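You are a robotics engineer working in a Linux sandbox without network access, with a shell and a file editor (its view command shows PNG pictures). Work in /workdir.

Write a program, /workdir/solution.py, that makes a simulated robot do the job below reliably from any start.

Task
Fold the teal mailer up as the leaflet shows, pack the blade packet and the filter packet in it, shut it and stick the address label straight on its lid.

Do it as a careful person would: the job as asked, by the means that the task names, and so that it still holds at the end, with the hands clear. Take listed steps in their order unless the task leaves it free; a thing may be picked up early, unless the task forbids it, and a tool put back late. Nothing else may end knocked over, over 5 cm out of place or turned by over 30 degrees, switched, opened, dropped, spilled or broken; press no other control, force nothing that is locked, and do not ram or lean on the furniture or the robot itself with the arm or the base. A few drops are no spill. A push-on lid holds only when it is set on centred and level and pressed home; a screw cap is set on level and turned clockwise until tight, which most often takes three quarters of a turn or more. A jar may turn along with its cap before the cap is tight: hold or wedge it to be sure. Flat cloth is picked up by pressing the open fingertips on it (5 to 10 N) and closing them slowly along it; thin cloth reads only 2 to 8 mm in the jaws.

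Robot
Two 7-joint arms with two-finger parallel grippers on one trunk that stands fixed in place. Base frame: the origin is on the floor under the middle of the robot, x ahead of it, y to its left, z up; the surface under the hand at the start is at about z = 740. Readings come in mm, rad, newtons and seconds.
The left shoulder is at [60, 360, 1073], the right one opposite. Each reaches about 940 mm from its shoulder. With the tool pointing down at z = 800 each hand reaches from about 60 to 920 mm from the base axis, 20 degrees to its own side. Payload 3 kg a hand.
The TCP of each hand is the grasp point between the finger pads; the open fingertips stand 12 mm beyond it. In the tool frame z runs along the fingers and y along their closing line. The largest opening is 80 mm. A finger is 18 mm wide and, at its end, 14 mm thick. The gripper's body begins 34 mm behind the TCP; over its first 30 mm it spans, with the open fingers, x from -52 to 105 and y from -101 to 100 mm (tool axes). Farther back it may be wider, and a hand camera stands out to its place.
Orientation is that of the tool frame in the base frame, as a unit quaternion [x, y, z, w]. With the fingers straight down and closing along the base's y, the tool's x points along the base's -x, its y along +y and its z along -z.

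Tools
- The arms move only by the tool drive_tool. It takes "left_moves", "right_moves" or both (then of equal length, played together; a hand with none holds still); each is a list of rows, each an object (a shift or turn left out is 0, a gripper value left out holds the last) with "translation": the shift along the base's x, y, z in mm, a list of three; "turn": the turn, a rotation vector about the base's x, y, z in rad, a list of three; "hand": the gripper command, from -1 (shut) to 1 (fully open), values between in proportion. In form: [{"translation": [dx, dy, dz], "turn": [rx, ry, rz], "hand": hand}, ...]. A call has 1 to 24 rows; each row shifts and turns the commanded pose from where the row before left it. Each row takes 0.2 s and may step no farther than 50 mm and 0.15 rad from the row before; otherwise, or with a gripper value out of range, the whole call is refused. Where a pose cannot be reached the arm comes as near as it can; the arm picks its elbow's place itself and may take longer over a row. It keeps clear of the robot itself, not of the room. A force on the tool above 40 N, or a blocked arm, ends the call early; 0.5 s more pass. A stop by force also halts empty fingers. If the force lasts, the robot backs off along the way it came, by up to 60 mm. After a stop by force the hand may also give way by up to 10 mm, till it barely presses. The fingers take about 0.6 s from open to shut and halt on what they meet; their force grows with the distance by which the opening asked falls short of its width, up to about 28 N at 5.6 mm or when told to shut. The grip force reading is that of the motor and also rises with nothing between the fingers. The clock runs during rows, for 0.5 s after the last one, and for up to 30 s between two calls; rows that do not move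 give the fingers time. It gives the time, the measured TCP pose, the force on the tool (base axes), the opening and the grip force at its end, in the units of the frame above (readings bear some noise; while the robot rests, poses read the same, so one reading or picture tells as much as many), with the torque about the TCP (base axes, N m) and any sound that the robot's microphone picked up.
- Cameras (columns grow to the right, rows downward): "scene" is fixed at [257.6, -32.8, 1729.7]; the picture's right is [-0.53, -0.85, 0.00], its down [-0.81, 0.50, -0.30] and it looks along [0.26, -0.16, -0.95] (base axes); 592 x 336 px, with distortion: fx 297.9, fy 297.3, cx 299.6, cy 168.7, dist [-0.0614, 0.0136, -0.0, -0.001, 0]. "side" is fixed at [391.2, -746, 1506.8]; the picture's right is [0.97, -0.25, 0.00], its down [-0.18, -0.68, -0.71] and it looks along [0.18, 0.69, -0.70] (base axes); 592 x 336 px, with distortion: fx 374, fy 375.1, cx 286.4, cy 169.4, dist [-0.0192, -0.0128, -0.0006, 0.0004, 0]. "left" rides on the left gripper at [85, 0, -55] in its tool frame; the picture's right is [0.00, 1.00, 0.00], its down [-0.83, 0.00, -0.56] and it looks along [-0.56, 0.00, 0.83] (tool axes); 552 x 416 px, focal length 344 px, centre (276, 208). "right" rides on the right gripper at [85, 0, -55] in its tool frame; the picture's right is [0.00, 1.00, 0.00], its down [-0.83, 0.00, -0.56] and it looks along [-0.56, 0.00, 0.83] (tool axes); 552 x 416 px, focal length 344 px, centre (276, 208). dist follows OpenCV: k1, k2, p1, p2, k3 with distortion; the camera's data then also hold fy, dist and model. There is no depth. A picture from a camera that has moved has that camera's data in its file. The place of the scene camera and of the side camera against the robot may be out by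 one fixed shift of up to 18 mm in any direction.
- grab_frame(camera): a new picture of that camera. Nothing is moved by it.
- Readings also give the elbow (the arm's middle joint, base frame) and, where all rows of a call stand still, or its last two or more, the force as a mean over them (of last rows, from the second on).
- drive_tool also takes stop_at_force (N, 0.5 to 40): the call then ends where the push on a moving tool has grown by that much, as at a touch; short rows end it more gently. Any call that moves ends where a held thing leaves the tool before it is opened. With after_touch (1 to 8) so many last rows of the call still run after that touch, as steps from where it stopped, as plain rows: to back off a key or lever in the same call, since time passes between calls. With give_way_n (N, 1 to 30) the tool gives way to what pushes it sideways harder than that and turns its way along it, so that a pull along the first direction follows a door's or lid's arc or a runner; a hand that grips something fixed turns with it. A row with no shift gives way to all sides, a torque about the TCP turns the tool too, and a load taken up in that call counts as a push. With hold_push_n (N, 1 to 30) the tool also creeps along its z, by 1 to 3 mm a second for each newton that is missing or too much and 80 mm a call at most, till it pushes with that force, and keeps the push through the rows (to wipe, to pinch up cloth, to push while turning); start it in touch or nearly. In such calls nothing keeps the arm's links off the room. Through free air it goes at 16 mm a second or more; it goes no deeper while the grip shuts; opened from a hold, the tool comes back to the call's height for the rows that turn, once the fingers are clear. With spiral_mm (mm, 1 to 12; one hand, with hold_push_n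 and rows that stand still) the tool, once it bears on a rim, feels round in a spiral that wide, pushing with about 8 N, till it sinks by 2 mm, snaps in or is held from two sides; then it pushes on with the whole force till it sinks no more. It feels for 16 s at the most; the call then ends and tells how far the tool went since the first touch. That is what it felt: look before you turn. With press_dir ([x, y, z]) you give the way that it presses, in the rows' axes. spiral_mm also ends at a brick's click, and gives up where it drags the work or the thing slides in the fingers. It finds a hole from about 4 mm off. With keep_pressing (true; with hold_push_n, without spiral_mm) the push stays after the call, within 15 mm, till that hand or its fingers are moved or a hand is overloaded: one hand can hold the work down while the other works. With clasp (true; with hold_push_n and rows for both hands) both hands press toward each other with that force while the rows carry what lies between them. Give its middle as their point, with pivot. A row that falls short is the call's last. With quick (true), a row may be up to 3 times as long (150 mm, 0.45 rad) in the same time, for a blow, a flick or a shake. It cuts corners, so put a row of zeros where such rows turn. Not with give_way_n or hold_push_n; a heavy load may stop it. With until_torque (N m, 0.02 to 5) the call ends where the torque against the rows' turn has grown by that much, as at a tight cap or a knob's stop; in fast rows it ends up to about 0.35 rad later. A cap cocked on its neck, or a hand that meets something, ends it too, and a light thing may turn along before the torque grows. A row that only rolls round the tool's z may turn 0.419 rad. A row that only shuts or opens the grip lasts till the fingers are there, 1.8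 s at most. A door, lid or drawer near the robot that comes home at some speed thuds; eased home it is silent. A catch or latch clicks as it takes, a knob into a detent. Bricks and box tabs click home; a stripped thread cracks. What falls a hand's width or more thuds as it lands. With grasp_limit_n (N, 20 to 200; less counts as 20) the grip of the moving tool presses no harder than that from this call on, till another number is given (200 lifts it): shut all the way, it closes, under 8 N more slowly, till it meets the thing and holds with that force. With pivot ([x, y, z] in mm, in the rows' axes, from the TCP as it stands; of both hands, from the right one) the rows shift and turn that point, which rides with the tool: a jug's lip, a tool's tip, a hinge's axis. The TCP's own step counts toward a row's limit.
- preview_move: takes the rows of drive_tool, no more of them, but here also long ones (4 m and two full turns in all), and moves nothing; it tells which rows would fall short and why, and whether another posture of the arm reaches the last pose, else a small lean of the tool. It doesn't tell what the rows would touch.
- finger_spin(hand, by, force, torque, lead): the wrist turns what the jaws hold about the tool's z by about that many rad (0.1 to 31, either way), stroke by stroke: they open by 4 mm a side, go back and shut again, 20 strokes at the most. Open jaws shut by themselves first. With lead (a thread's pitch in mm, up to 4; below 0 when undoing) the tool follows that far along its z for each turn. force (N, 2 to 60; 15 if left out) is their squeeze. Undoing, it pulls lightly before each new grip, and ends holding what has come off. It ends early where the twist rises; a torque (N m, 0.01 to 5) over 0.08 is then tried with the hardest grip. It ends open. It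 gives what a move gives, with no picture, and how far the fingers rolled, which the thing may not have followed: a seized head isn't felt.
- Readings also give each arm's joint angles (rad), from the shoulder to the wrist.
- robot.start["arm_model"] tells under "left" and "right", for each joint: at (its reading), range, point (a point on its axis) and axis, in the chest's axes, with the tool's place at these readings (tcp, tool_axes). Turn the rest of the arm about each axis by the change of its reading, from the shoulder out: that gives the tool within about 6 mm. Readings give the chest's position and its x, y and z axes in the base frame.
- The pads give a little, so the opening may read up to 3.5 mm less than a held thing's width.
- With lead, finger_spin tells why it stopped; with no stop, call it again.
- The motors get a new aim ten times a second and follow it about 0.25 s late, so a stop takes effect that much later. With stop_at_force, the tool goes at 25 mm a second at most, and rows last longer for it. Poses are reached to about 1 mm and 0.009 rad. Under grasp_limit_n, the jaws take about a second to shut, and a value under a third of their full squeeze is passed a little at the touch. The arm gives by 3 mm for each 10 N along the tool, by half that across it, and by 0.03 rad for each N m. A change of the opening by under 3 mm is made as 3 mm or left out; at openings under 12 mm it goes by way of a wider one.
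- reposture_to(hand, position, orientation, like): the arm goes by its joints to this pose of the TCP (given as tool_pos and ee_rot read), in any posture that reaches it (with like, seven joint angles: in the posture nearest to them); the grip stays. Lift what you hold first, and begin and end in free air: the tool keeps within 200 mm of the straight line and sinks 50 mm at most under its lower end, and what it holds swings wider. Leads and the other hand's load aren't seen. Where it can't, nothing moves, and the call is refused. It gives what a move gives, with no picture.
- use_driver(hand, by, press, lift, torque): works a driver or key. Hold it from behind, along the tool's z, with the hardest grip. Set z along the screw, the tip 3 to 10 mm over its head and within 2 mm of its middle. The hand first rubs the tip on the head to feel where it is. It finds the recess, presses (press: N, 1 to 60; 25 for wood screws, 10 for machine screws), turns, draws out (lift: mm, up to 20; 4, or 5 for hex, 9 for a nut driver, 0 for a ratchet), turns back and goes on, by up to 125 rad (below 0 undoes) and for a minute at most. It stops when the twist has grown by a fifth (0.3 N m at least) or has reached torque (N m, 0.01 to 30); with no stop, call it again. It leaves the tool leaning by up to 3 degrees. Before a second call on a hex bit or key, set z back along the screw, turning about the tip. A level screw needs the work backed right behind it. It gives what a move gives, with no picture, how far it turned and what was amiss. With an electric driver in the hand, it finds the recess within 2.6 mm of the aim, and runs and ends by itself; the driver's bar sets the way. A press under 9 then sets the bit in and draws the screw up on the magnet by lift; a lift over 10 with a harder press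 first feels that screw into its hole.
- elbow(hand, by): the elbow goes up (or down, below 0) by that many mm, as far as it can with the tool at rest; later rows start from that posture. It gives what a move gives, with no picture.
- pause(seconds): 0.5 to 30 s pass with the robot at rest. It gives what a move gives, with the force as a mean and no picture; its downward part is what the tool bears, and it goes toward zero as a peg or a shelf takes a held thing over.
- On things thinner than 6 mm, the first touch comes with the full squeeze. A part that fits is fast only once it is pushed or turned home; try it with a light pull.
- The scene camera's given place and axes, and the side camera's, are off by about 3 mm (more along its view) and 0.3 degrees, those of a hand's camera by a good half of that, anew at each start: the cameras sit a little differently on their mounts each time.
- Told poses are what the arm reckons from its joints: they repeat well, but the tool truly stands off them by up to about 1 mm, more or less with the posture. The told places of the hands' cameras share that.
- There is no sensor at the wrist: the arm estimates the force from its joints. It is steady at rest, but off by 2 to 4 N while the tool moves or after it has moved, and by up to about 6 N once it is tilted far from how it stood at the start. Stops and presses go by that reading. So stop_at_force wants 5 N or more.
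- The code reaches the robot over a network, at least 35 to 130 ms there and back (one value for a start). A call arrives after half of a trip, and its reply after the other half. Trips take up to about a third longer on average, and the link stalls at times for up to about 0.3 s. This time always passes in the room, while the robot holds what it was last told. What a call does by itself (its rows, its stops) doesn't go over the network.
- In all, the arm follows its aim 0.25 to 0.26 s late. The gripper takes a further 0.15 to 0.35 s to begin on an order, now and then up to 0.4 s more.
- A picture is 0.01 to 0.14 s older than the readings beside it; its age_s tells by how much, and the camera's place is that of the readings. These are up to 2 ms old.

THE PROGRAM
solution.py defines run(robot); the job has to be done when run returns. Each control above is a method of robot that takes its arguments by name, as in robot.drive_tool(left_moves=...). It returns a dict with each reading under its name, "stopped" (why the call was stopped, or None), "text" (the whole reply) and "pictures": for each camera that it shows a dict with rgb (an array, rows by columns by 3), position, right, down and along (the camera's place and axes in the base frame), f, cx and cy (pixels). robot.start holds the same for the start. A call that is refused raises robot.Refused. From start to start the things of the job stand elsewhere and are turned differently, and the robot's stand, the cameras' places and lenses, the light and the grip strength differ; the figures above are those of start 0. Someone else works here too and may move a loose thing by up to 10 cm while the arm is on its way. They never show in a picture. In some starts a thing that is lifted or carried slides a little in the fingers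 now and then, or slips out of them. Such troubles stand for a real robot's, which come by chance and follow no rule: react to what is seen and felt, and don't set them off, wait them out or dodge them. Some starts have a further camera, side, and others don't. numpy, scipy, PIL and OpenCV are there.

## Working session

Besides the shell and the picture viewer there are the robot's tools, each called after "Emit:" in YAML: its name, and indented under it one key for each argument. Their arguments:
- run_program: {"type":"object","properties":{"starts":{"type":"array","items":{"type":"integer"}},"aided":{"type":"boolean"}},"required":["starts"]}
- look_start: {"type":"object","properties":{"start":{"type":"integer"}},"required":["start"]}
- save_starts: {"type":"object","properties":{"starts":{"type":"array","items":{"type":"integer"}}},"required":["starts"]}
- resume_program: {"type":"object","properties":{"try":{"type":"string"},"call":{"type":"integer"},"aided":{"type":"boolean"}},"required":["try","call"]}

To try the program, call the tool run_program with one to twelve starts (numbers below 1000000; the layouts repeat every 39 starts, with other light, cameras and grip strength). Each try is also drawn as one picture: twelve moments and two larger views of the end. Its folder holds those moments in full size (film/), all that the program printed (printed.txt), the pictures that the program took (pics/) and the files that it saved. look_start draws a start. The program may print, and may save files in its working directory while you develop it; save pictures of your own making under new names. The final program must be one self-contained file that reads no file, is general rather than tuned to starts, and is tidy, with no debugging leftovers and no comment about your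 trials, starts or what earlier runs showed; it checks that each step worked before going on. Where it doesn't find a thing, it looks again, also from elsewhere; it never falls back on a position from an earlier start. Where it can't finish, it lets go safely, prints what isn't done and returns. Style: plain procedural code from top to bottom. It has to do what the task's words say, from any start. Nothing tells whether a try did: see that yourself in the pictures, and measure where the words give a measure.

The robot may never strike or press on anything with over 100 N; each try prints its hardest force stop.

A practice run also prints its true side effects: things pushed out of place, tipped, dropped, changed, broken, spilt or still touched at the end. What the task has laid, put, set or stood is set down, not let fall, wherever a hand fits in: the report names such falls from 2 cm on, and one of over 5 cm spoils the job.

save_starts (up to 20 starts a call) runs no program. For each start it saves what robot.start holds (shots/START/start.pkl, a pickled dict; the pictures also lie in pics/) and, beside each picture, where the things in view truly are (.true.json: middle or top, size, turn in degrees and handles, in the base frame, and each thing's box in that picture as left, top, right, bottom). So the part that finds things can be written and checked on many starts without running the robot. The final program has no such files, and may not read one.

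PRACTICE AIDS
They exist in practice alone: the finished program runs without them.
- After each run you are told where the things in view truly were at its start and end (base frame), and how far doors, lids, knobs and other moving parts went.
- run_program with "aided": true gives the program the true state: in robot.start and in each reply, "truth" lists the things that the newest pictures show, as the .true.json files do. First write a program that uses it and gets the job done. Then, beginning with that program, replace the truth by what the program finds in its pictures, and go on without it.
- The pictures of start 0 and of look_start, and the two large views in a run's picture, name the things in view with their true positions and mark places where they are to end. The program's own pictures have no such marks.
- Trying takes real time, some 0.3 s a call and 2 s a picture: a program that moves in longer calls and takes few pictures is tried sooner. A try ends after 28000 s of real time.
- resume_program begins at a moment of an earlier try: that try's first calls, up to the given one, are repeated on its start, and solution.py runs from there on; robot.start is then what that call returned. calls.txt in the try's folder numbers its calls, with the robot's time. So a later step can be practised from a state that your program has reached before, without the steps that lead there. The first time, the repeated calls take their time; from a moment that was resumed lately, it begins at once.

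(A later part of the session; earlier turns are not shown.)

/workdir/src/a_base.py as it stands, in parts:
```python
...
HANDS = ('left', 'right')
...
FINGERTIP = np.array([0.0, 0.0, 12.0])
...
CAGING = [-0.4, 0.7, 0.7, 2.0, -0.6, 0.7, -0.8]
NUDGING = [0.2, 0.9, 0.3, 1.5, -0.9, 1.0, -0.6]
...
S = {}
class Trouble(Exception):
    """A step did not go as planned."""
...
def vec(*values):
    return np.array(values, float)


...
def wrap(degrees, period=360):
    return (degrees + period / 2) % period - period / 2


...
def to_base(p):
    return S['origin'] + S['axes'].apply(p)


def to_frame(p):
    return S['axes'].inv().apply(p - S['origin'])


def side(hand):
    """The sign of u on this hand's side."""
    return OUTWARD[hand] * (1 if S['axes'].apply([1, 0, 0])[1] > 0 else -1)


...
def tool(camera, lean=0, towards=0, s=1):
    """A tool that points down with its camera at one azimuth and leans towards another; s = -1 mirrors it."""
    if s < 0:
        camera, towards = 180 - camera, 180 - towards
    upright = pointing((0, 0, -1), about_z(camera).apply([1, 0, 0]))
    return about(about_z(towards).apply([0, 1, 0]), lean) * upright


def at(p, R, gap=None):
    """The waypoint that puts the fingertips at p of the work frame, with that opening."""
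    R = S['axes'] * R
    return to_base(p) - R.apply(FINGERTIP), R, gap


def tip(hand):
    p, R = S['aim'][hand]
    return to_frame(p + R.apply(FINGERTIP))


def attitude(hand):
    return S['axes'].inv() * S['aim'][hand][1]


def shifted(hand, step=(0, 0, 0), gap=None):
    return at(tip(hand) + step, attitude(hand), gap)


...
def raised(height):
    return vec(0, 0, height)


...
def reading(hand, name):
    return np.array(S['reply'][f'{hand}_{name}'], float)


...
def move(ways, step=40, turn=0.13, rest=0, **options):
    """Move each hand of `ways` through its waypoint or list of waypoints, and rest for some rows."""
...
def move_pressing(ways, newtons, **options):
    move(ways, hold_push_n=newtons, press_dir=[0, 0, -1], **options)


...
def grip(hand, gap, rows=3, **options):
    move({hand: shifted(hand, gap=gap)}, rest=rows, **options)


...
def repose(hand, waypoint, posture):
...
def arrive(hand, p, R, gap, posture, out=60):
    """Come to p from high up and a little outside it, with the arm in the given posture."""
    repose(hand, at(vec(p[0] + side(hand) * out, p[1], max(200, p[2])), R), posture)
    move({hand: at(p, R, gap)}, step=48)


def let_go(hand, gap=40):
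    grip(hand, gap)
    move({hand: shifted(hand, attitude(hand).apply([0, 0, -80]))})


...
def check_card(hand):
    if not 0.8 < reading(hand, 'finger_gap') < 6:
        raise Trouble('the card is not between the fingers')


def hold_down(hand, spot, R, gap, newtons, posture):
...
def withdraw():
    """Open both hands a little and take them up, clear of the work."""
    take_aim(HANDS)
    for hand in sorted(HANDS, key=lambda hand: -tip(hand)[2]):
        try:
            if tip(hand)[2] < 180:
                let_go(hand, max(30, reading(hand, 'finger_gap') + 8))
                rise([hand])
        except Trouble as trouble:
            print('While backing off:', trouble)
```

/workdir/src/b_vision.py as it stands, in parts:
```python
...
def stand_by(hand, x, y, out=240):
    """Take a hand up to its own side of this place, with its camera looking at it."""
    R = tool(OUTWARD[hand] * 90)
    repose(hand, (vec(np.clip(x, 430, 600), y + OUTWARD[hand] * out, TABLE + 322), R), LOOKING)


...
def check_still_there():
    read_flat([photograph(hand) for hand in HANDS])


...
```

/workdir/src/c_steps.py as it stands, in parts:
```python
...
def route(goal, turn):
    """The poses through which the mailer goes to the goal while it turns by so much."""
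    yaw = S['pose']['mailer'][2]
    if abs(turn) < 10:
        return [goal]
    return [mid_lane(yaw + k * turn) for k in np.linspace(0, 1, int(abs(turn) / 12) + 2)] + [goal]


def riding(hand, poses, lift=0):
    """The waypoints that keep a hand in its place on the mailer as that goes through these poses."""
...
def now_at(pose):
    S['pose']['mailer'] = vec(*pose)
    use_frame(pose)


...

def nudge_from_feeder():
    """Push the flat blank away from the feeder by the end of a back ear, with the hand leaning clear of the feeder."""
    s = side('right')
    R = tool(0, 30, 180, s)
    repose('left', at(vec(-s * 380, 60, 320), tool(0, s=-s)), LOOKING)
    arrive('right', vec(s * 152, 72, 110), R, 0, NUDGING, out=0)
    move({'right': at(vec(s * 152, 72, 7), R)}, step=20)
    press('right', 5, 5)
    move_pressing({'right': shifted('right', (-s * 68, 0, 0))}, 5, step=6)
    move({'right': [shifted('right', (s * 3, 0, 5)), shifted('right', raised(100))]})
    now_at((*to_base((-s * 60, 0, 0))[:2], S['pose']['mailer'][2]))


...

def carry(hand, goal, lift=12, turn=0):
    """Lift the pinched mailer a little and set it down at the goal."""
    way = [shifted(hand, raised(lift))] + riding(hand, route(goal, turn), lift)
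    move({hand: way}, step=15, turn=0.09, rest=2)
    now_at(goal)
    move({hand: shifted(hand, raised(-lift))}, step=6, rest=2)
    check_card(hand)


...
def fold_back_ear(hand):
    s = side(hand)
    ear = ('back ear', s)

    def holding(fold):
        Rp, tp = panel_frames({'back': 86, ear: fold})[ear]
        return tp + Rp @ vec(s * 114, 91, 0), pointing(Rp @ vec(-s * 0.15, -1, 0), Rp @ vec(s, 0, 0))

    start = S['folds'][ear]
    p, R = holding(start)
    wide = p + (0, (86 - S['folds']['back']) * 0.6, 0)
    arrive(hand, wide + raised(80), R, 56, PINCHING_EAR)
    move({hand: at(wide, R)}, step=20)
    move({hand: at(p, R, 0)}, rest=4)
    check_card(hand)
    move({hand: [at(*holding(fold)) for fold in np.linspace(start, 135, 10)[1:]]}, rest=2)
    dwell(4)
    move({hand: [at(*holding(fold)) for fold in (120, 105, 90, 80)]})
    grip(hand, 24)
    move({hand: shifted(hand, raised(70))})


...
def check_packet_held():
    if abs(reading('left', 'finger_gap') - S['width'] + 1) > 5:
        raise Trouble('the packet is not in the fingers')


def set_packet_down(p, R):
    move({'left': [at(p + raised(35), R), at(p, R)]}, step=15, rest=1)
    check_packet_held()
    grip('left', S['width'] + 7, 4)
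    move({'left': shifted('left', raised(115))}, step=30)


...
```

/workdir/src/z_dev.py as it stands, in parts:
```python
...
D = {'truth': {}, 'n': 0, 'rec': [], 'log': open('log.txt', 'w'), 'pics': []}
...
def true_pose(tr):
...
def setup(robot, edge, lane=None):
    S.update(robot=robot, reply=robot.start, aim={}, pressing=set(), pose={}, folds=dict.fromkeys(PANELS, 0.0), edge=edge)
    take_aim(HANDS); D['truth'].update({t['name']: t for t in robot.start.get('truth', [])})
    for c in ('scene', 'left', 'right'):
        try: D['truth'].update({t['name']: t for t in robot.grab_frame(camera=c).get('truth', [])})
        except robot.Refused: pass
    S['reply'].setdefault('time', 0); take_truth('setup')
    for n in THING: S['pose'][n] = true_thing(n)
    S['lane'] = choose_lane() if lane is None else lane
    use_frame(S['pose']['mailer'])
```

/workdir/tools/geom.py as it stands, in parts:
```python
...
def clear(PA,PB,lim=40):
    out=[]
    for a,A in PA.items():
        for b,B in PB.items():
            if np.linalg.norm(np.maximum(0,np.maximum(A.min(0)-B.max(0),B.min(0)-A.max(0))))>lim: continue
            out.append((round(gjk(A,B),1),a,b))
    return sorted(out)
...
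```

Emit:
resume_program:
  try: "050_start31"
  call: 59
  aided: true

```text
start 31: the program ran to its end; ended at 106 s after 19 calls; force stops 2, the hardest at 40 N; side effects: none; picture: runs/051_start31/film.png
truly, at the start (base frame, mm): teal mailer middle [595.0, -122.0, 741.0], turned -90.0 degrees; blade packet middle [574.0, 214.0, 748.0], turned 47.0 degrees; teal mailer inside top [599.0, -122.0, 743.0], turned -90.0 degrees; filter packet middle [721.0, 181.0, 748.0], turned -72.0 degrees; address label middle [614.0, -404.0, 815.0], turned -94.0 degrees; teal mailer right front ear middle [514.0, -231.0, 741.0], turned to -0.0 degrees (shut 90.0, open 0.0); teal mailer right outer wall middle [595.0, -240.0, 741.0], turned to -0.0 degrees (shut 90.0, open 0.0); teal mailer right wall top middle [596.0, -272.0, 741.0], turned to 0.0 degrees (shut 90.0, open 0.0); teal mailer right inner wall middle [596.0, -304.0, 741.0], turned to 0.0 degrees (shut 90.0, open 0.0); teal mailer left inner wall middle [594.0, 59.0, 741.0], turned to 0.0 degrees (shut 90.0, open 0.0); teal mailer front wall middle [512.0, -123.0, 741.0], turned to 0.0 degrees (shut 90.0, open 0.0); teal mailer left wall top middle [594.0, 28.0, 741.0], turned to 0.0 degrees (shut 90.0, open 0.0); label feeder middle [659.0, -407.0, 777.0], turned -94.0 degrees; teal mailer left front ear middle [512.0, -14.0, 741.0], turned to -0.0 degrees (shut 90.0, open 0.0); teal mailer right back ear middle [677.0, -230.0, 741.0], turned to 0.0 degrees (shut 90.0, open 0.0); teal mailer left outer wall middle [594.0, -5.0, 741.0], turned to -0.0 degrees (shut 90.0, open 0.0)
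truly, at the end (base frame, mm): teal mailer middle [586.0, -67.0, 742.0], turned -86.0 degrees; blade packet middle [545.0, 216.0, 748.0], turned 0.0 degrees; teal mailer inside top [590.0, -66.0, 743.0], turned -86.0 degrees; filter packet middle [734.0, 214.0, 748.0], turned 180.0 degrees; address label middle [614.0, -404.0, 815.0], turned -94.0 degrees; teal mailer right back ear middle [675.0, -169.0, 742.0], turned to 0.0 degrees (shut 90.0, open 0.0); teal mailer left back ear middle [660.0, 47.0, 742.0], turned to 0.0 degrees (shut 90.0, open 0.0); teal mailer right lid wing middle [758.0, -153.0, 742.0], turned to 0.0 degrees (shut 90.0, open 0.0); teal mailer left lid wing middle [744.0, 43.0, 742.0], turned to 0.0 degrees (shut 90.0, open 0.0); teal mailer right inner wall middle [599.0, -248.0, 742.0], turned to 0.0 degrees (shut 90.0, open 0.0); teal mailer right wall top middle [597.0, -216.0, 742.0], turned to 0.0 degrees (shut 90.0, open 0.0); teal mailer left inner wall middle [573.0, 115.0, 742.0], turned to 0.0 degrees (shut 90.0, open 0.0); teal mailer left wall top middle [576.0, 83.0, 742.0], turned to 0.0 degrees (shut 90.0, open 0.0); teal mailer right outer wall middle [595.0, -184.0, 742.0], turned to 0.0 degrees (shut 90.0, open 0.0); teal mailer left outer wall middle [578.0, 51.0, 742.0], turned to 0.0 degrees (shut 90.0, open 0.0); teal mailer lid middle [750.0, -55.0, 742.0], turned to -0.0 degrees (shut 90.0, open 0.0)
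truly, parts that move: teal mailer right front ear turns from 90 (shut) to 0 (open) degrees: -0 at the start, -0 to -0 on the way, 0 at the end; teal mailer right outer wall turns from 90 (shut) to 0 (open) degrees: -0 at the start, -0 to -0 on the way, 0 at the end; teal mailer right wall top turns from 90 (shut) to 0 (open) degrees: 0 at the start, 0 to 0 on the way, 0 at the end; teal mailer right inner wall turns from 90 (shut) to 0 (open) degrees: 0 at the start, 0 to 0 on the way, 0 at the end; teal mailer left inner wall turns from 90 (shut) to 0 (open) degrees: 0 at the start, 0 to 0 on the way, 0 at the end; teal mailer front wall turns from 90 (shut) to 0 (open) degrees: 0 at the start, 0 to 0 on the way, -0 at the end; teal mailer left wall top turns from 90 (shut) to 0 (open) degrees: 0 at the start, 0 to 0 on the way, 0 at the end; teal mailer left front ear turns from 90 (shut) to 0 (open) degrees: -0 at the start, -0 to -0 on the way, 0 at the end
0 86s setup (586 -67 -85.8) d(0 0) 
in ok [([-122.8, 122.4, 0.4], [0.0, 4.0, 6.0], array(0.)), ([124.2, 122.7, 0.4], [2.0, -5.0, 4.0], array(0.))]
out ok [([-129.0, 123.9, 0.2], [0.0, -3.0, 5.0], array(0.)), ([124.9, 123.2, 0.2], [-2.0, 6.0, 6.0], array(0.))]
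in ok [([-124.8, 122.2, 0.1], [-1.0, 4.0, 6.0], array(0.)), ([125.0, 123.2, 0.2], [2.0, 1.0, 4.0], array(0.))]
out ok [([-130.6, 124.3, 0.2], [-1.0, -2.0, 6.0], array(0.)), ([129.2, 123.8, 0.4], [-2.0, 5.0, 4.0], array(0.))]
in ok [([-123.4, 122.4, 0.3], [1.0, 3.0, 3.0], array(0.)), ([129.1, 123.8, 0.4], [2.0, -5.0, 6.0], array(0.))]
out ok [([-128.7, 123.7, 0.4], [-1.0, -5.0, 5.0], array(0.)), ([129.1, 123.8, 0.4], [1.0, -1.0, 6.0], array(0.))]
in gap ok [([-128.6, 124.1, 0.4], [-1.0, 6.0, 8.0], array(0.)), ([124.4, 121.9, 0.2], [2.0, -7.0, 3.0], array(0.))]
out gap ok [([-128.2, 123.7, 0.4], [1.0, -1.0, 4.0], array(0.)), ([127.0, 123.3, 0.3], [-3.0, 4.0, 6.0], array(0.))]
   ! 9 <lambda>/go:1172 stopped in row 4 (right hand): the force on the tool passed  
far out FAIL stopped in row 4 (right hand): the force [([-133.6, 122.8, 0.3], array(0.)), ([134.7, 124.1, 0.2], array(10.1))]
far in ok [([-132.7, 124.2, 0.1], [-5.0, 2.0, 9.0], array(0.)), ([133.9, 125.0, 0.2], [-4.0, -2.0, 6.0], array(0.))]
far out ok [([-169.6, 125.4, 0.3], [-1.0, -4.0, 6.0], array(0.)), ([166.4, 124.9, 0.3], [-1.0, 5.0, 4.0], array(0.2))]
   ! 14 <lambda>/go:1172 stopped in row 3 (left hand): the force on the tool passed i 
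far in FAIL stopped in row 3 (left hand): the force  [([-167.5, 127.1, 0.5], array(4.1)), ([167.4, 125.2, 0.2], array(0.))]
```

```bash
cd /workdir; cat > /tmp/x.py <<'E'
def run(robot):
    setup(robot, 465, -48)
    def tryit(tag, f):
        try: f(); print(tag, 'ok', [(to_frame(reading(h, 'tool_pos') + Rot.from_quat(reading(h, 'ee_rot')).apply(FINGERTIP)).round(1).tolist(), reading(h,'ft_force').round().tolist(), float(reading(h,'finger_gap'))) for h in HANDS], true_pose(D['now']).round(1))
        except Trouble as t:
            print(tag, 'FAIL', str(t)[:40], [(tip(h).round(1).tolist(), reading(h,'finger_gap')) for h in HANDS])
            move({h: shifted(h, raised(2), 0) for h in HANDS}, rest=5)
    def go(u, v, gap=None, step=5):
        move({h: at(vec(side(h)*u, v, tip(h)[2]), attitude(h), gap) for h in HANDS}, step=step)
    move_pressing({h: at(vec(side(h)*140, 125, tip(h)[2]), attitude(h)) for h in HANDS}, 5, step=5)
    print(S['reply']['text'][:900])
    move({h: shifted(h, raised(1.1)) for h in HANDS}, rest=2)
    tryit('far out', lambda: go(170, 125)); tryit('far in', lambda: go(132, 125))
    tryit('far out', lambda: go(170, 125, step=12)); tryit('far in', lambda: go(132, 125, step=12))
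    tryit('in', lambda: go(122, 121.5))
    def push(goal):
        goal = vec(*goal)
        move({hand: riding(hand, [goal]) for hand in HANDS}, step=8, turn=0.05); now_at(goal)
    for g in ((549, -48, -90), (600, -48, -90), (600, -20, -110), (549, -48, -90), (549,-10,-90)):
        tryit('push %s' % (g,), lambda: push(g))
E
tools/mkdev /tmp/x.py
```

```text
1182 solution.py
```

Emit:
resume_program:
  try: "050_start31"
  call: 59
  aided: true

```text
start 31: the program ran to its end; ended at 107 s after 16 calls; force stops 1, the hardest at 40 N; side effects: spares box right dust is still touched; spares box left dust is still touched; spares box right back ear is still touched; picture: runs/052_start31/film.png
truly, at the start (base frame, mm): teal mailer middle [595.0, -122.0, 741.0], turned -90.0 degrees; blade packet middle [574.0, 214.0, 748.0], turned 47.0 degrees; teal mailer inside top [599.0, -122.0, 743.0], turned -90.0 degrees; filter packet middle [721.0, 181.0, 748.0], turned -72.0 degrees; address label middle [614.0, -404.0, 815.0], turned -94.0 degrees; teal mailer right front ear middle [514.0, -231.0, 741.0], turned to -0.0 degrees (shut 90.0, open 0.0); teal mailer right outer wall middle [595.0, -240.0, 741.0], turned to -0.0 degrees (shut 90.0, open 0.0); teal mailer right wall top middle [596.0, -272.0, 741.0], turned to 0.0 degrees (shut 90.0, open 0.0); teal mailer right inner wall middle [596.0, -304.0, 741.0], turned to 0.0 degrees (shut 90.0, open 0.0); teal mailer left inner wall middle [594.0, 59.0, 741.0], turned to 0.0 degrees (shut 90.0, open 0.0); teal mailer front wall middle [512.0, -123.0, 741.0], turned to 0.0 degrees (shut 90.0, open 0.0); teal mailer left wall top middle [594.0, 28.0, 741.0], turned to 0.0 degrees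 (shut 90.0, open 0.0); label feeder middle [659.0, -407.0, 777.0], turned -94.0 degrees; teal mailer left front ear middle [512.0, -14.0, 741.0], turned to -0.0 degrees (shut 90.0, open 0.0); teal mailer right back ear middle [677.0, -230.0, 741.0], turned to 0.0 degrees (shut 90.0, open 0.0); teal mailer left outer wall middle [594.0, -5.0, 741.0], turned to -0.0 degrees (shut 90.0, open 0.0)
truly, at the end (base frame, mm): teal mailer middle [544.0, -20.0, 742.0], turned -88.0 degrees; blade packet middle [545.0, 216.0, 748.0], turned 0.0 degrees; teal mailer inside top [548.0, -20.0, 743.0], turned -88.0 degrees; filter packet middle [734.0, 214.0, 748.0], turned 180.0 degrees; address label middle [614.0, -404.0, 815.0], turned -94.0 degrees; teal mailer right back ear middle [630.0, -125.0, 742.0], turned to 0.1 degrees (shut 90.0, open 0.0); teal mailer left lid wing middle [705.0, 85.0, 742.0], turned to 0.0 degrees (shut 90.0, open 0.0); teal mailer right lid wing middle [713.0, -111.0, 742.0], turned to -0.0 degrees (shut 90.0, open 0.0); teal mailer left back ear middle [621.0, 92.0, 742.0], turned to 0.0 degrees (shut 90.0, open 0.0); teal mailer right outer wall middle [549.0, -137.0, 742.0], turned to 0.0 degrees (shut 90.0, open 0.0); teal mailer back wall middle [627.0, -16.0, 742.0], turned to -0.0 degrees (shut 90.0, open 0.0); teal mailer lid middle [708.0, -13.0, 742.0], turned to 0.0 degrees (shut 90.0, open 0.0); teal mailer right wall top middle [550.0, -169.0, 742.0], turned to 0.0 degrees (shut 90.0, open 0.0); teal mailer left outer wall middle [539.0, 98.0, 742.0], turned to -0.0 degrees (shut 90.0, open 0.0); teal mailer left wall top middle [538.0, 130.0, 742.0], turned to 0.0 degrees (shut 90.0, open 0.0); teal mailer right inner wall middle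 [551.0, -201.0, 742.0], turned to 0.0 degrees (shut 90.0, open 0.0)
truly, parts that move: teal mailer right front ear turns from 90 (shut) to 0 (open) degrees: -0 at the start, -0 to -0 on the way, -0 at the end; teal mailer right outer wall turns from 90 (shut) to 0 (open) degrees: -0 at the start, -0 to 0.1 on the way, 0 at the end; teal mailer right wall top turns from 90 (shut) to 0 (open) degrees: 0 at the start, 0 to 0 on the way, 0 at the end; teal mailer right inner wall turns from 90 (shut) to 0 (open) degrees: 0 at the start, 0 to 0 on the way, 0 at the end; teal mailer left inner wall turns from 90 (shut) to 0 (open) degrees: 0 at the start, 0 to 0 on the way, 0 at the end; teal mailer front wall turns from 90 (shut) to 0 (open) degrees: 0 at the start, 0 to 0 on the way, 0 at the end; teal mailer left wall top turns from 90 (shut) to 0 (open) degrees: 0 at the start, 0 to 0 on the way, 0 at the end; teal mailer left front ear turns from 90 (shut) to 0 (open) degrees: -0 at the start, -0 to -0 on the way, -0 at the end
0 86s setup (586 -67 -85.8) d(0 0) 
time: 87.6
left_tool_pos: [700.7, 81.1, 752.4]
left_ee_rot: [0.681, 0.732, -0.001, 0.001]
left_ft_force: [-1.3, -2.4, 4.0]
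left_ft_torque: [-0.1, -0.09, 0.15]
left_finger_gap: 0.0
left_finger_force: 26.1
left_joint angles: [0.127, 0.956, 0.337, 1.515, -0.408, 0.74, -0.862]
left_elbow: [356.8, 295.0, 1191.1]
right_tool_pos: [721.1, -195.9, 752.2]
right_ee_rot: [0.732, -0.681, 0.0, 0.0]
right_ft_force: [-1.7, 4.0, 4.7]
right_ft_torque: [-0.1, 0.27, 0.01]
right_finger_gap: 0.0
right_finger_force: 25.3
right_joint angles: [-0.195, 0.965, 0.506, 1.588, -0.621, 0.754, -1.051]
right_elbow: [363.2, -379.0, 1193.2]
left joints allow a turn about the tool's z of: [2.967, -3.491]
right joints allow a turn about the tool's z of: [3.84, -2.793]
chest position: [-0.4, -0.0, 1073.0]
chest axes: [[1.0, 0.0, 0.0003], [0.0, 1.0, 0.0], [-0.0003, 0.0, 1.0]]
far out ok [([-170.3, 124.3, 0.4], [1.0, -3.0, 4.0], 0.0), ([169.9, 124.9, 0.3], [1.0, 3.0, 1.0], 0.0)] [586.3 -67.  -85.8]
   ! 4 <lambda>/go:1171 stopped in row 3 (left hand): the force on the tool passed i 
far in FAIL stopped in row 3 (left hand): the force  [([-165.6, 125.6, 0.1], array(10.1)), ([164.3, 124.4, 0.3], array(0.))]
far out ok [([-170.2, 125.2, 2.0], [1.0, -0.0, 2.0], 0.0), ([170.2, 124.9, 2.0], [1.0, -1.0, -1.0], 0.0)] [586.3 -67.  -85.8]
far in ok [([-131.4, 125.1, 3.3], [1.0, 1.0, -0.0], 0.0), ([132.3, 124.4, 2.9], [2.0, -0.0, 2.0], 0.0)] [586.3 -67.  -85.8]
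in ok [([-122.0, 122.3, 1.8], [0.0, 1.0, -0.0], 0.0), ([122.9, 121.8, 2.6], [2.0, -1.0, -1.0], 0.0)] [586.3 -67.  -85.8]
push (549, -48, -90) ok [([-121.1, 121.7, 2.3], [1.0, 0.0, 1.0], 0.0), ([122.1, 121.6, 2.7], [1.0, -2.0, -2.0], 0.0)] [550.  -49.7 -90. ]
push (600, -48, -90) ok [([-122.0, 121.7, 2.4], [-1.0, 3.0, 1.0], 0.0), ([122.4, 121.0, 2.5], [1.0, -1.0, -1.0], 0.0)] [594.8 -49.6 -89.6]
push (600, -20, -110) ok [([-121.2, 121.7, 3.2], [-2.0, 2.0, 3.0], 0.0), ([122.0, 122.0, 2.7], [5.0, 0.0, 0.0], 0.0)] [ 592.9  -26.9 -107.8]
push (549, -48, -90) ok [([-121.5, 120.6, 2.1], [1.0, -0.0, 1.0], 0.0), ([121.8, 120.9, 2.7], [1.0, 1.0, -1.0], 0.0)] [549.  -50.6 -90.6]
push (549, -10, -90) ok [([-121.9, 120.9, 2.3], [2.0, 0.0, -0.0], 0.0), ([122.2, 120.8, 2.3], [3.0, -1.0, -3.0], 0.0)] [543.8 -20.  -87.7]
```

```bash
cd /workdir; python - <<'E'
s=open('src/c_steps.py').read()
i=s.index('def nudge_from_feeder'); j=s.index('def carry')
s=s[:i]+'''def skim(hands):
    """Feel for the table with the fingertips and leave them just clear of it, lower than the card's top."""
    move_pressing({hand: shifted(hand) for hand in hands}, 5, rest=4)
    level = {hand: tip(hand) + raised(1.4) for hand in hands}
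    move({hand: shifted(hand, raised(4)) for hand in hands}, rest=1)
    move({hand: at(level[hand], attitude(hand)) for hand in hands})


def nudge_from_feeder():
    """Push the flat blank away from the feeder by the end of a back ear, with the hand leaning clear of the feeder."""
    s = side('right')
    R = tool(0, 30, 180, s)
    stand_by('left', *to_base((0, 60, 0))[:2], 380)
    arrive('right', vec(s * 152, 72, 110), R, 0, NUDGING, out=0)
    check_still_there()
    move({'right': at(vec(s * 152, 72, 7), R)}, step=20)
    skim(['right'])
    move({'right': shifted('right', (-s * 68, 0, 0))}, step=8)
    move({'right': [shifted('right', (s * 3, 0, 5)), shifted('right', raised(100))]})
    now_at((*to_base((-s * 60, 0, 0))[:2], S['pose']['mailer'][2]))


def push_flat(goal):
    """Cage the flat blank between fingertips in the notches behind its back ears, and slide it."""
    R = {hand: tool(0, s=side(hand)) for hand in HANDS}

    def in_notches(u, v, z):
        return {hand: at(vec(side(hand) * u, v, z), R[hand], 0) for hand in HANDS}

    for hand in HANDS:
        repose(hand, in_notches(160, 125, 220)[hand], CAGING)
    move(in_notches(132, 125, 110))
    check_still_there()
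    move(in_notches(132, 125, 2.5), step=20)
    skim(HANDS)
    move({hand: at(vec(side(hand) * 122, 121.5, tip(hand)[2]), R[hand]) for hand in HANDS}, step=5)
    slack = 1.5 if goal[2] < 0 else 4.5
    poses = route(goal + (18, 0, 0), wrap(goal[2] - S['pose']['mailer'][2])) + [goal - (slack, 0, 0)]
    move({hand: riding(hand, poses) for hand in HANDS}, step=7, turn=0.05)
    now_at(goal)
    move({hand: [shifted(hand, (side(hand) * 4, 0, 3)), shifted(hand, (side(hand) * 4, 0, 100))] for hand in HANDS})


'''+s[j:]
s=s.replace("""        raise Trouble('the packet is not in the fingers')
""","""        raise Trouble('the packet is not in the fingers')
    S['holding'].add('left')
""").replace("""    grip('left', S['width'] + 7, 4)
""","""    grip('left', S['width'] + 7, 4)
    S['holding'].clear()
""")
open('src/c_steps.py','w').write(s)
s=open('src/a_base.py').read()
s=s.replace("""    grip(hand, gap)
    move({hand: shifted(hand, attitude""","""    grip(hand, gap)
    S['holding'].discard(hand)
    move({hand: shifted(hand, attitude""").replace("""        raise Trouble('the card is not between the fingers')
""","""        raise Trouble('the card is not between the fingers')
    S['holding'].add(hand)
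""").replace("""                let_go(hand, max(30, reading(hand, 'finger_gap') + 8))
""","""                gap = reading(hand, 'finger_gap')
                let_go(hand, max(30, gap + 8) if hand in S['holding'] else gap)
""")
open('src/a_base.py','w').write(s)
s=open('src/d_run.py').read()
s=s.replace("pressing=set(), pose={}, folds","pressing=set(), holding=set(), pose={},\n             folds")
open('src/d_run.py','w').write(s)
s=open('src/z_dev.py').read()
s=s.replace("pressing=set(), pose={}","pressing=set(), holding=set(), pose={}")
open('src/z_dev.py','w').write(s)
s=open('src/c_steps.py').read()
s=s.replace("""    grip(hand, 24)
    move({hand: shifted(hand, raised(70))})""","""    grip(hand, 24)
    S['holding'].discard(hand)
    move({hand: shifted(hand, raised(70))})""")
open('src/c_steps.py','w').write(s)
E
tools/mkdev; python tools/dry2.py 31 | cut -c1-100
```

```text
1178 solution.py
== 31 edge 465 lane -48 t 801
```

Emit:
run_program:
  starts: [31,9,23]
  aided: true

```text
start 31: the program ran to its end; ended at 493 s after 418 calls; force stops 0; side effects: none; picture: runs/053_start31/film.png
truly, at the start (base frame, mm): teal mailer middle [595.0, -122.0, 741.0], turned -90.0 degrees; blade packet middle [574.0, 214.0, 748.0], turned 47.0 degrees; teal mailer inside top [599.0, -122.0, 743.0], turned -90.0 degrees; filter packet middle [721.0, 181.0, 748.0], turned -72.0 degrees; address label middle [614.0, -404.0, 815.0], turned -94.0 degrees; teal mailer right front ear middle [514.0, -231.0, 741.0], turned to -0.0 degrees (shut 90.0, open 0.0); teal mailer right outer wall middle [595.0, -240.0, 741.0], turned to -0.0 degrees (shut 90.0, open 0.0); teal mailer right wall top middle [596.0, -272.0, 741.0], turned to 0.0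 degrees (shut 90.0, open 0.0); teal mailer right inner wall middle [596.0, -304.0, 741.0], turned to 0.0 degrees (shut 90.0, open 0.0); teal mailer left inner wall middle [594.0, 59.0, 741.0], turned to 0.0 degrees (shut 90.0, open 0.0); teal mailer front wall middle [512.0, -123.0, 741.0], turned to 0.0 degrees (shut 90.0, open 0.0); teal mailer left wall top middle [594.0, 28.0, 741.0], turned to 0.0 degrees (shut 90.0, open 0.0); label feeder middle [659.0, -407.0, 777.0], turned -94.0 degrees; teal mailer left front ear middle [512.0, -14.0, 741.0], turned to -0.0 degrees (shut 90.0, open 0.0); teal mailer right back ear middle [677.0, -230.0, 741.0], turned to 0.0 degrees (shut 90.0, open 0.0); teal mailer left outer wall middle [594.0, -5.0, 741.0], turned to -0.0 degrees (shut 90.0, open 0.0)
truly, at the end (base frame, mm): teal mailer middle [552.0, -53.0, 742.0], turned -91.0 degrees; blade packet middle [545.0, 215.0, 748.0], turned 0.0 degrees; teal mailer inside top [556.0, -53.0, 743.0], turned -91.0 degrees; filter packet middle [734.0, 214.0, 748.0], turned 180.0 degrees; address label middle [614.0, -404.0, 815.0], turned -94.0 degrees; label feeder middle [659.0, -407.0, 777.0], turned -94.0 degrees; teal mailer left inner wall middle [554.0, 128.0, 742.0], turned to -0.0 degrees (shut 90.0, open 0.0); teal mailer right inner wall middle [550.0, -235.0, 742.0], turned to -0.0 degrees (shut 90.0, open 0.0); teal mailer left wall top middle [553.0, 97.0, 742.0], turned to -0.0 degrees (shut 90.0, open 0.0); teal mailer right wall top middle [550.0, -203.0, 742.0], turned to -0.0 degrees (shut 90.0, open 0.0); teal mailer left outer wall middle [553.0, 64.0, 742.0], turned to 0.0 degrees (shut 90.0, open 0.0); teal mailer left back ear middle [635.0, 54.0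, 742.0], turned to 0.0 degrees (shut 90.0, open 0.0); teal mailer right outer wall middle [551.0, -171.0, 742.0], turned to 0.0 degrees (shut 90.0, open 0.0); teal mailer right back ear middle [632.0, -163.0, 742.0], turned to 0.0 degrees (shut 90.0, open 0.0); red charging lead middle [603.0, 355.0, 743.0]; teal mailer left front ear middle [471.0, 56.0, 742.0], turned to 0.0 degrees (shut 90.0, open 0.0)
truly, parts that move: teal mailer right front ear turns from 90 (shut) to 0 (open) degrees: -0 at the start, -0 to -0 on the way, 0 at the end; teal mailer right outer wall turns from 90 (shut) to 0 (open) degrees: -0 at the start, -0 to -0 on the way, 0 at the end; teal mailer right wall top turns from 90 (shut) to 0 (open) degrees: 0 at the start, 0 to 0 on the way, -0 at the end; teal mailer right inner wall turns from 90 (shut) to 0 (open) degrees: 0 at the start, 0 to 0 on the way, -0 at the end; teal mailer left inner wall turns from 90 (shut) to 0 (open) degrees: 0 at the start, 0 to 0 on the way, -0 at the end; teal mailer front wall turns from 90 (shut) to 0 (open) degrees: 0 at the start, 0 to 0 on the way, -0 at the end; teal mailer left wall top turns from 90 (shut) to 0 (open) degrees: 0 at the start, 0 to 0 on the way, -0 at the end; teal mailer left front ear turns from 90 (shut) to 0 (open) degrees: -0 at the start, -0 to -0 on the way, 0 at the end
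11 16s table (595 -122 -90.0) d(0 0) 
edge 465 {'mailer': [595.0, -122.0, -90.0], 'blade': [574.0, 214.0, 47.0], 'filter': [721.0, 181.0, -72.0], 'feeder': [659.0, -407.0, -94.0], 'label': [614.0, -404.0, -94.0]}
39 57s run (595 -122 -89.8) d(-0 -0) 
56 77s bring (591 -75 -87.4) d(-4 -13) 
74 100s bring (557 -56 -86.2) d(8 -8) 
92 120s bring (558 -57 -86.6) d(8 -9) 
110 141s bring (558 -57 -86.6) d(9 -9) 
128 161s bring (558 -57 -87.0) d(9 -9) 
Trouble with folding the front: the mailer does not go where it is put
133 164s look_again (558 -57 -87.0) d(0 0) 
151 188s bring (558 -57 -86.8) d(9 -9) 
169 209s bring (558 -57 -86.8) d(9 -9) 
187 229s bring (558 -57 -87.0) d(9 -9) 
205 250s bring (558 -57 -87.1) d(8 -9) 
223 270s bring (558 -57 -87.0) d(9 -9) 
Trouble with folding the front: the mailer does not go where it is put
228 273s look_again (558 -57 -87.0) d(0 0) 
246 293s bring (558 -57 -87.0) d(9 -9) 
264 315s bring (558 -58 -86.8) d(9 -10) 
282 336s bring (558 -58 -86.8) d(9 -10) 
300 358s bring (558 -58 -86.8) d(9 -10) 
318 380s bring (559 -58 -86.7) d(10 -10) 
Trouble with folding the front: the mailer does not go where it is put
323 383s look_again (559 -58 -86.7) d(0 0) 
341 405s bring (559 -58 -86.9) d(10 -10) 
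359 427s bring (559 -58 -86.8) d(10 -10) 
377 449s bring (559 -58 -86.5) d(10 -10) 
395 469s bring (559 -58 -86.7) d(10 -10) 
413 490s bring (560 -58 -86.7) d(10 -10) 
Trouble with folding the front: the mailer does not go where it is put
418 493s look_again (560 -58 -86.7) d(0 0) 
Stopped (gave up on folding the front). Not done: folding the mailer, packing it, shutting it, labelling it.

start 9: the program ran to its end; ended at 100 s after 71 calls; force stops 4, the hardest at 65 N; side effects: none; picture: runs/053_start9/film.png
truly, at the start (base frame, mm): teal mailer middle [422.0, -48.0, 741.0], turned -100.0 degrees; blade packet middle [518.0, 233.0, 748.0], turned -61.0 degrees; teal mailer inside top [426.0, -49.0, 743.0], turned -100.0 degrees; filter packet middle [640.0, 225.0, 748.0], turned 93.0 degrees; address label middle [580.0, -327.0, 815.0], turned -100.0 degrees; label feeder middle [624.0, -336.0, 777.0], turned -100.0 degrees; teal mailer right lid wing middle [567.0, -174.0, 741.0], turned to 0.0 degrees (shut 90.0, open 0.0); teal mailer right back ear middle [483.0, -170.0, 741.0], turned to 0.0 degrees (shut 90.0, open 0.0); teal mailer right inner wall middle [390.0, -227.0, 741.0], turned to 0.0 degrees (shut 90.0, open 0.0); teal mailer right wall top middle [395.0, -196.0, 741.0], turned to 0.0 degrees (shut 90.0, open 0.0); teal mailer right outer wall middle [401.0, -164.0, 741.0], turned to -0.0 degrees (shut 90.0, open 0.0); teal mailer lid middle [584.0, -78.0, 741.0], turned to -0.0 degrees (shut 90.0, open 0.0); mailer leaflet middle [779.0, -90.0, 885.0], turned -90.0 degrees; teal mailer tuck flap middle [660.0, -92.0, 741.0], turned to -0.0 degrees (shut 90.0, open 0.0); teal mailer back wall middle [504.0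, -63.0, 741.0], turned to -0.0 degrees (shut 90.0, open 0.0); yellow charging plug middle [524.0, 331.0, 746.0], turned -90.0 degrees
truly, at the end (base frame, mm): teal mailer middle [422.0, -48.0, 741.0], turned -100.0 degrees; blade packet middle [346.0, 249.0, 748.0], turned 0.0 degrees; teal mailer inside top [426.0, -49.0, 743.0], turned -100.0 degrees; filter packet middle [640.0, 243.0, 748.0], turned 92.0 degrees; address label middle [580.0, -327.0, 815.0], turned -100.0 degrees; teal mailer left inner wall middle [455.0, 131.0, 741.0], turned to 0.0 degrees (shut 90.0, open 0.0); label feeder middle [624.0, -336.0, 777.0], turned -100.0 degrees; teal mailer left wall top middle [449.0, 99.0, 741.0], turned to 0.0 degrees (shut 90.0, open 0.0); teal mailer right inner wall middle [390.0, -227.0, 741.0], turned to 0.0 degrees (shut 90.0, open 0.0); teal mailer left outer wall middle [443.0, 67.0, 741.0], turned to -0.0 degrees (shut 90.0, open 0.0); teal mailer right wall top middle [395.0, -196.0, 741.0], turned to 0.0 degrees (shut 90.0, open 0.0); teal mailer right back ear middle [483.0, -170.0, 741.0], turned to 0.0 degrees (shut 90.0, open 0.0); yellow charging plug middle [524.0, 331.0, 746.0], turned -90.0 degrees; teal mailer right outer wall middle [401.0, -164.0, 741.0], turned to -0.0 degrees (shut 90.0, open 0.0); teal mailer left back ear middle [522.0, 44.0, 741.0], turned to 0.0 degrees (shut 90.0, open 0.0); teal mailer left front ear middle [362.0, 73.0, 741.0], turned to -0.0 degrees (shut 90.0, open 0.0)
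truly, parts that move: teal mailer right lid wing turns from 90 (shut) to 0 (open) degrees: 0 at the start, 0 to 0 on the way, 0 at the end; teal mailer right back ear turns from 90 (shut) to 0 (open) degrees: 0 at the start, 0 to 0 on the way, 0 at the end; teal mailer right inner wall turns from 90 (shut) to 0 (open) degrees: 0 at the start, 0 to 0 on the way, 0 at the end; teal mailer right wall top turns from 90 (shut) to 0 (open) degrees: 0 at the start, 0 to 0 on the way, 0 at the end; teal mailer right outer wall turns from 90 (shut) to 0 (open) degrees: -0 at the start, -0 to -0 on the way, -0 at the end; teal mailer lid turns from 90 (shut) to 0 (open) degrees: -0 at the start, -0 to -0 on the way, -0 at the end; teal mailer tuck flap turns from 90 (shut) to 0 (open) degrees: -0 at the start, -0 to -0 on the way, -0 at the end; teal mailer back wall turns from 90 (shut) to 0 (open) degrees: -0 at the start, -0 to -0 on the way, -0 at the end
11 17s table (422 -48 -100.5) d(0 0) 
edge 265 {'mailer': [422.0, -48.0, -100.0], 'blade': [518.0, 233.0, -61.0], 'filter': [640.0, 225.0, 93.0], 'feeder': [624.0, -336.0, -100.0], 'label': [580.0, -327.0, -100.0]}
   ! 27 take_packet/grip:271 stopped in row 1 (left hand): the force on the tool passed i 
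Trouble with making room by the filter packet: stopped in row 1 (left hand): the force on the tool passed its limit at 40 N (the readings are from after the stop); the commanded pose is now the measured one
35 50s look_again (422 -48 -100.5) d(0 0) 
   ! 39 move_aside/take_packet:827 stopped in row 8 (left hand): the force on the tool passed i 
Trouble with making room by the filter packet: stopped in row 8 (left hand): the force on the tool passed its limit at 40 N (the readings are from after the stop); the commanded pose is now the measured one
47 66s look_again (422 -48 -100.5) d(0 0) 
   ! 51 move_aside/take_packet:827 stopped in row 8 (left hand): the force on the tool passed i 
Trouble with making room by the filter packet: stopped in row 8 (left hand): the force on the tool passed its limit at 65 N (the readings are from after the stop); the commanded pose is now the measured one
59 82s look_again (422 -48 -100.5) d(0 0) 
   ! 63 move_aside/take_packet:827 stopped in row 8 (left hand): the force on the tool passed i 
Trouble with making room by the filter packet: stopped in row 8 (left hand): the force on the tool passed its limit at 40 N (the readings are from after the stop); the commanded pose is now the measured one
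71 99s look_again (422 -48 -100.5) d(0 0) 
Stopped (gave up on making room by the filter packet). Not done: folding the mailer, packing it, shutting it, labelling it.

start 23: the program ran to its end; ended at 350 s after 300 calls; force stops 2, the hardest at 40 N; side effects: none; picture: runs/053_start23/film.png
truly, at the start (base frame, mm): teal mailer middle [630.0, -22.0, 741.0], turned 52.0 degrees; blade packet middle [664.0, 245.0, 748.0], turned -87.0 degrees; teal mailer inside top [626.0, -19.0, 743.0], turned 52.0 degrees; filter packet middle [853.0, 243.0, 748.0], turned 180.0 degrees; address label middle [696.0, -330.0, 815.0], turned -90.0 degrees; red charging lead middle [603.0, 405.0, 743.0]; yellow charging plug middle [724.0, 381.0, 746.0], turned -90.0 degrees; yellow charging plug middle [724.0, 429.0, 746.0], turned -90.0 degrees; teal mailer right lid wing middle [559.0, 157.0, 741.0], turned to 0.0 degrees (shut 90.0, open 0.0); teal mailer left inner wall middle [519.0, -166.0, 741.0], turned to 0.0 degrees (shut 90.0, open 0.0); teal mailer left wall top middle [538.0, -141.0, 741.0], turned to 0.0 degrees (shut 90.0, open 0.0); red charging lead middle [603.0, 513.0, 743.0]; teal mailer left outer wall middle [558.0, -115.0, 741.0], turned to -0.0 degrees (shut 90.0, open 0.0); yellow charging plug middle [724.0, 489.0, 746.0], turned -90.0 degrees; teal mailer left front ear middle [628.0, -158.0, 741.0], turned to -0.0 degrees (shut 90.0, open 0.0); teal mailer right back ear middle [631.0, 114.0, 741.0], turned to 0.0 degrees (shut 90.0, open 0.0)
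truly, at the end (base frame, mm): teal mailer middle [710.0, -32.0, 742.0], turned 87.0 degrees; blade packet middle [543.0, 245.0, 748.0], turned 0.0 degrees; teal mailer inside top [706.0, -32.0, 743.0], turned 87.0 degrees; filter packet middle [735.0, 244.0, 748.0], turned -180.0 degrees; address label middle [696.0, -330.0, 815.0], turned -90.0 degrees; label feeder middle [742.0, -330.0, 777.0], turned -90.0 degrees; teal mailer left inner wall middle [702.0, -214.0, 742.0], turned to -0.0 degrees (shut 90.0, open 0.0); teal mailer right inner wall middle [718.0, 149.0, 742.0], turned to -0.0 degrees (shut 90.0, open 0.0); teal mailer right back ear middle [633.0, 80.0, 742.0], turned to 0.0 degrees (shut 90.0, open 0.0); teal mailer left back ear middle [624.0, -137.0, 742.0], turned to 0.0 degrees (shut 90.0, open 0.0); teal mailer left wall top middle [704.0, -182.0, 742.0], turned to -0.0 degrees (shut 90.0, open 0.0); teal mailer right lid wing middle [550.0, 73.0, 742.0], turned to -0.0 degrees (shut 90.0, open 0.0); teal mailer right wall top middle [717.0, 117.0, 742.0], turned to 0.0 degrees (shut 90.0, open 0.0); teal mailer left lid wing middle [541.0, -123.0, 742.0], turned to -0.1 degrees (shut 90.0, open 0.0); teal mailer left outer wall middle [705.0, -150.0, 742.0], turned to 0.0 degrees (shut 90.0, open 0.0); teal mailer right outer wall middle [715.0, 85.0, 742.0], turned to 0.0 degrees (shut 90.0, open 0.0)
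truly, parts that move: teal mailer right lid wing turns from 90 (shut) to 0 (open) degrees: 0 at the start, 0 to 0 on the way, -0 at the end; teal mailer left inner wall turns from 90 (shut) to 0 (open) degrees: 0 at the start, 0 to 0 on the way, -0 at the end; teal mailer left wall top turns from 90 (shut) to 0 (open) degrees: 0 at the start, 0 to 0 on the way, -0 at the end; teal mailer left outer wall turns from 90 (shut) to 0 (open) degrees: -0 at the start, -0 to -0 on the way, 0 at the end; teal mailer left front ear turns from 90 (shut) to 0 (open) degrees: -0 at the start, -0 to -0 on the way, 0 at the end; teal mailer right back ear turns from 90 (shut) to 0 (open) degrees: 0 at the start, 0 to 0.1 on the way, 0 at the end; teal mailer left back ear turns from 90 (shut) to 0 (open) degrees: 0 at the start, 0 to 0 on the way, 0 at the end; teal mailer left lid wing turns from 90 (shut) to 0 (open) degrees: 0 at the start, -0.2 to 0 on the way, -0.1 at the end
11 17s table (630 -22 52.3) d(0 0) 
edge 465 {'mailer': [630.0, -22.0, 52.0], 'blade': [664.0, 245.0, -87.0], 'filter': [853.0, 243.0, 180.0], 'feeder': [742.0, -330.0, -90.0], 'label': [696.0, -330.0, -90.0]}
39 55s run (630 -22 52.5) d(-0 0) 
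58 83s bring (689 -31 82.6) d(-18 -13) 
76 103s bring (690 -35 82.8) d(-16 -17) 
94 123s bring (691 -36 82.7) d(-16 -18) 
112 144s bring (691 -37 82.5) d(-15 -19) 
130 164s bring (691 -37 82.5) d(-15 -19) 
Trouble with folding the tuck: the mailer does not go where it is put
135 167s look_again (691 -37 82.5) d(0 0) 
153 187s bring (691 -37 82.6) d(-16 -19) 
   ! 159 bring/push_flat:521 stopped in row 6 (right hand): the force on the tool passed  
Trouble with folding the tuck: stopped in row 6 (right hand): the force on the tool passed its limit at 40 N (the readings are from after the stop); the commanded pose is now the measured one
170 206s look_again (691 -37 82.6) d(0 -0) 
188 226s bring (691 -37 82.6) d(-16 -19) 
   ! 194 bring/push_flat:521 stopped in row 6 (right hand): the force on the tool passed  
Trouble with folding the tuck: stopped in row 6 (right hand): the force on the tool passed its limit at 40 N (the readings are from after the stop); the commanded pose is now the measured one
205 244s look_again (692 -36 82.3) d(1 1) 
223 265s bring (692 -36 82.6) d(-14 -18) 
241 285s bring (692 -36 82.9) d(-15 -18) 
259 306s bring (692 -36 82.9) d(-15 -18) 
277 326s bring (692 -36 82.5) d(-14 -18) 
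295 346s bring (692 -36 82.9) d(-15 -18) 
Trouble with folding the tuck: the mailer does not go where it is put
300 349s look_again (692 -36 82.9) d(0 0) 
Stopped (gave up on folding the tuck). Not done: folding the mailer, packing it, shutting it, labelling it.
```

```bash
cd /workdir; L(){ awk -v a=$2 -v b=$3 '$1>=a && $1<=b' runs/$1/log.txt | sed 's/ q[-0-9.,]*//g' | cut -c1-${4:-190}; }; L 053_start31 77 88; L 053_start23 58 72;  L 053_start9 21 29
```

```text
77 105s bring/push_flat:519 | l(-132 125 111) F(0 -0 2) g0.0 | r(132 125 111) F(-0 3 0) g0.0 | box(-6 -8) y-91 z2 t0 |  
80 107s bring/push_flat:521 | l(-132 125 4) F(-1 1 1) g0.0 | r(133 125 3) F(0 0 3) g0.0 | box(-6 -8) y-91 z2 t0 |  
81 109s push_flat/skim:490 | l(-132 125 1) F(-1 -0 6) g0.0 | r(133 125 3) F(1 -0 5) g0.0 | box(-6 -8) y-91 z2 t0 |  
82 110s push_flat/skim:492 | l(-132 125 3) F(-1 0 2) g0.0 | r(133 125 4) F(1 1 -2) g0.0 | box(-6 -8) y-91 z2 t0 |  
83 110s push_flat/skim:493 | l(-132 125 3) F(-1 0 2) g0.0 | r(133 125 4) F(1 1 -2) g0.0 | box(-6 -8) y-91 z2 t0 |  
84 112s bring/push_flat:523 | l(-122 122 3) F(-2 1 1) g0.0 | r(122 121 4) F(-1 2 -0) g0.0 | box(-6 -8) y-91 z2 t0 |  
85 114s bring/push_flat:526 | l(-122 120 3) F(-2 1 2) g0.0 | r(121 104 4) F(-2 -0 -2) g0.0 | box(-5 -8) y-91 z2 t0 |  
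86 115s bring/push_flat:528 | l(-127 120 102) F(-1 2 0) g0.0 | r(127 120 104) F(-2 2 -1) g0.0 | box(3 -0) y-91 z2 t0 |  
87 116s views_from_both_sides/rise:281 | l(-126 120 200) F(-1 0 -1) g0.0 | r(126 120 200) F(-2 0 -3) g0.0 | box(3 -0) y-91 z2 t0 |  
88 118s stand_by/repose:286 | l(-240 45 310) F(0 -0 1) g0.0 | box(3 -0) y-91 z2 t0 |  
59 84s push_flat/repose:286 | l(160 125 220) F(0 0 0) g0.0 | box(8 -16) y88 z2 t0 |  
60 86s push_flat/repose:286 | r(-159 125 220) F(-1 -0 1) g0.0 | box(8 -17) y88 z2 t0 |  
61 87s bring/push_flat:519 | l(132 125 110) F(-0 2 1) g0.0 | r(-132 126 109) F(1 1 1) g0.0 | box(8 -17) y88 z2 t0 |  
64 89s bring/push_flat:521 | l(132 125 3) F(-2 1 0) g0.0 | r(-134 124 4) F(-0 2 6) g0.0 | box(8 -17) y88 z2 t0 |  
65 91s push_flat/skim:490 | l(132 125 0) F(-1 2 4) g0.0 | r(-134 124 4) F(-0 2 5) g0.0 | box(8 -17) y88 z2 t0 |  
66 92s push_flat/skim:492 | l(132 125 2) F(-1 1 0) g0.0 | r(-133 125 6) F(-1 1 -2) g0.0 | box(8 -17) y88 z2 t0 |  
67 92s push_flat/skim:493 | l(132 125 2) F(-1 1 0) g0.0 | r(-134 125 5) F(0 2 1) g0.0 | box(8 -17) y88 z2 t0 |  
68 94s bring/push_flat:523 | l(122 122 2) F(0 0 0) g0.0 | r(-122 121 6) F(-2 1 1) g0.0 | box(8 -17) y88 z2 t0 |  
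69 97s bring/push_flat:526 | l(119 124 2) F(-2 -1 -1) g0.0 | r(-122 92 6) F(-0 -1 -1) g0.0 | box(3 -19) y88 z2 t0 |  
70 98s bring/push_flat:528 | l(125 126 102) F(0 1 -1) g0.0 | r(-126 126 105) F(-2 1 0) g0.0 | box(-12 -2) y88 z2 t0 |  
71 99s views_from_both_sides/rise:281 | l(125 126 200) F(-2 0 -0) g0.0 | r(-126 125 200) F(-1 0 -2) g0.0 | box(-12 -2) y88 z2 t0 |  
72 101s stand_by/repose:286 | l(240 107 310) F(-2 0 -0) g0.0 | box(-12 -1) y88 z2 t0 |  
21 33s move_aside/set_packet_down:843 | l(346 250 121) F(-0 -1 -2) g40.7 | box(422 -48) y-100 z1 t0 |  
23 36s move_aside/take_packet:822 | l(641 225 130) F(0 0 -2) g79.8 | box(422 -48) y-100 z1 t0 |  
24 36s move_aside/take_packet:823 | l(641 225 130) F(-0 0 -3) g79.8 | box(422 -48) y-100 z1 t0 |  
26 39s move_aside/take_packet:827 | l(642 227 18) F(-8 4 22) g79.8 | box(422 -48) y-100 z1 t0 |  
27 40s take_packet/grip:271 | l(644 227 18) F(1 2 1) g27.3 | box(422 -48) y-100 z1 t0 |  stopped in row 1 (left hand): the force on the tool passed its limit at 40 N (the readings are from a
28 42s let_go/grip:271 | l(643 226 18) F(1 4 -2) g27.3 | box(422 -48) y-100 z1 t0 |  
29 43s withdraw/let_go:302 | l(626 221 95) F(0 1 -4) g27.3 | box(422 -48) y-100 z1 t0 |  
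```

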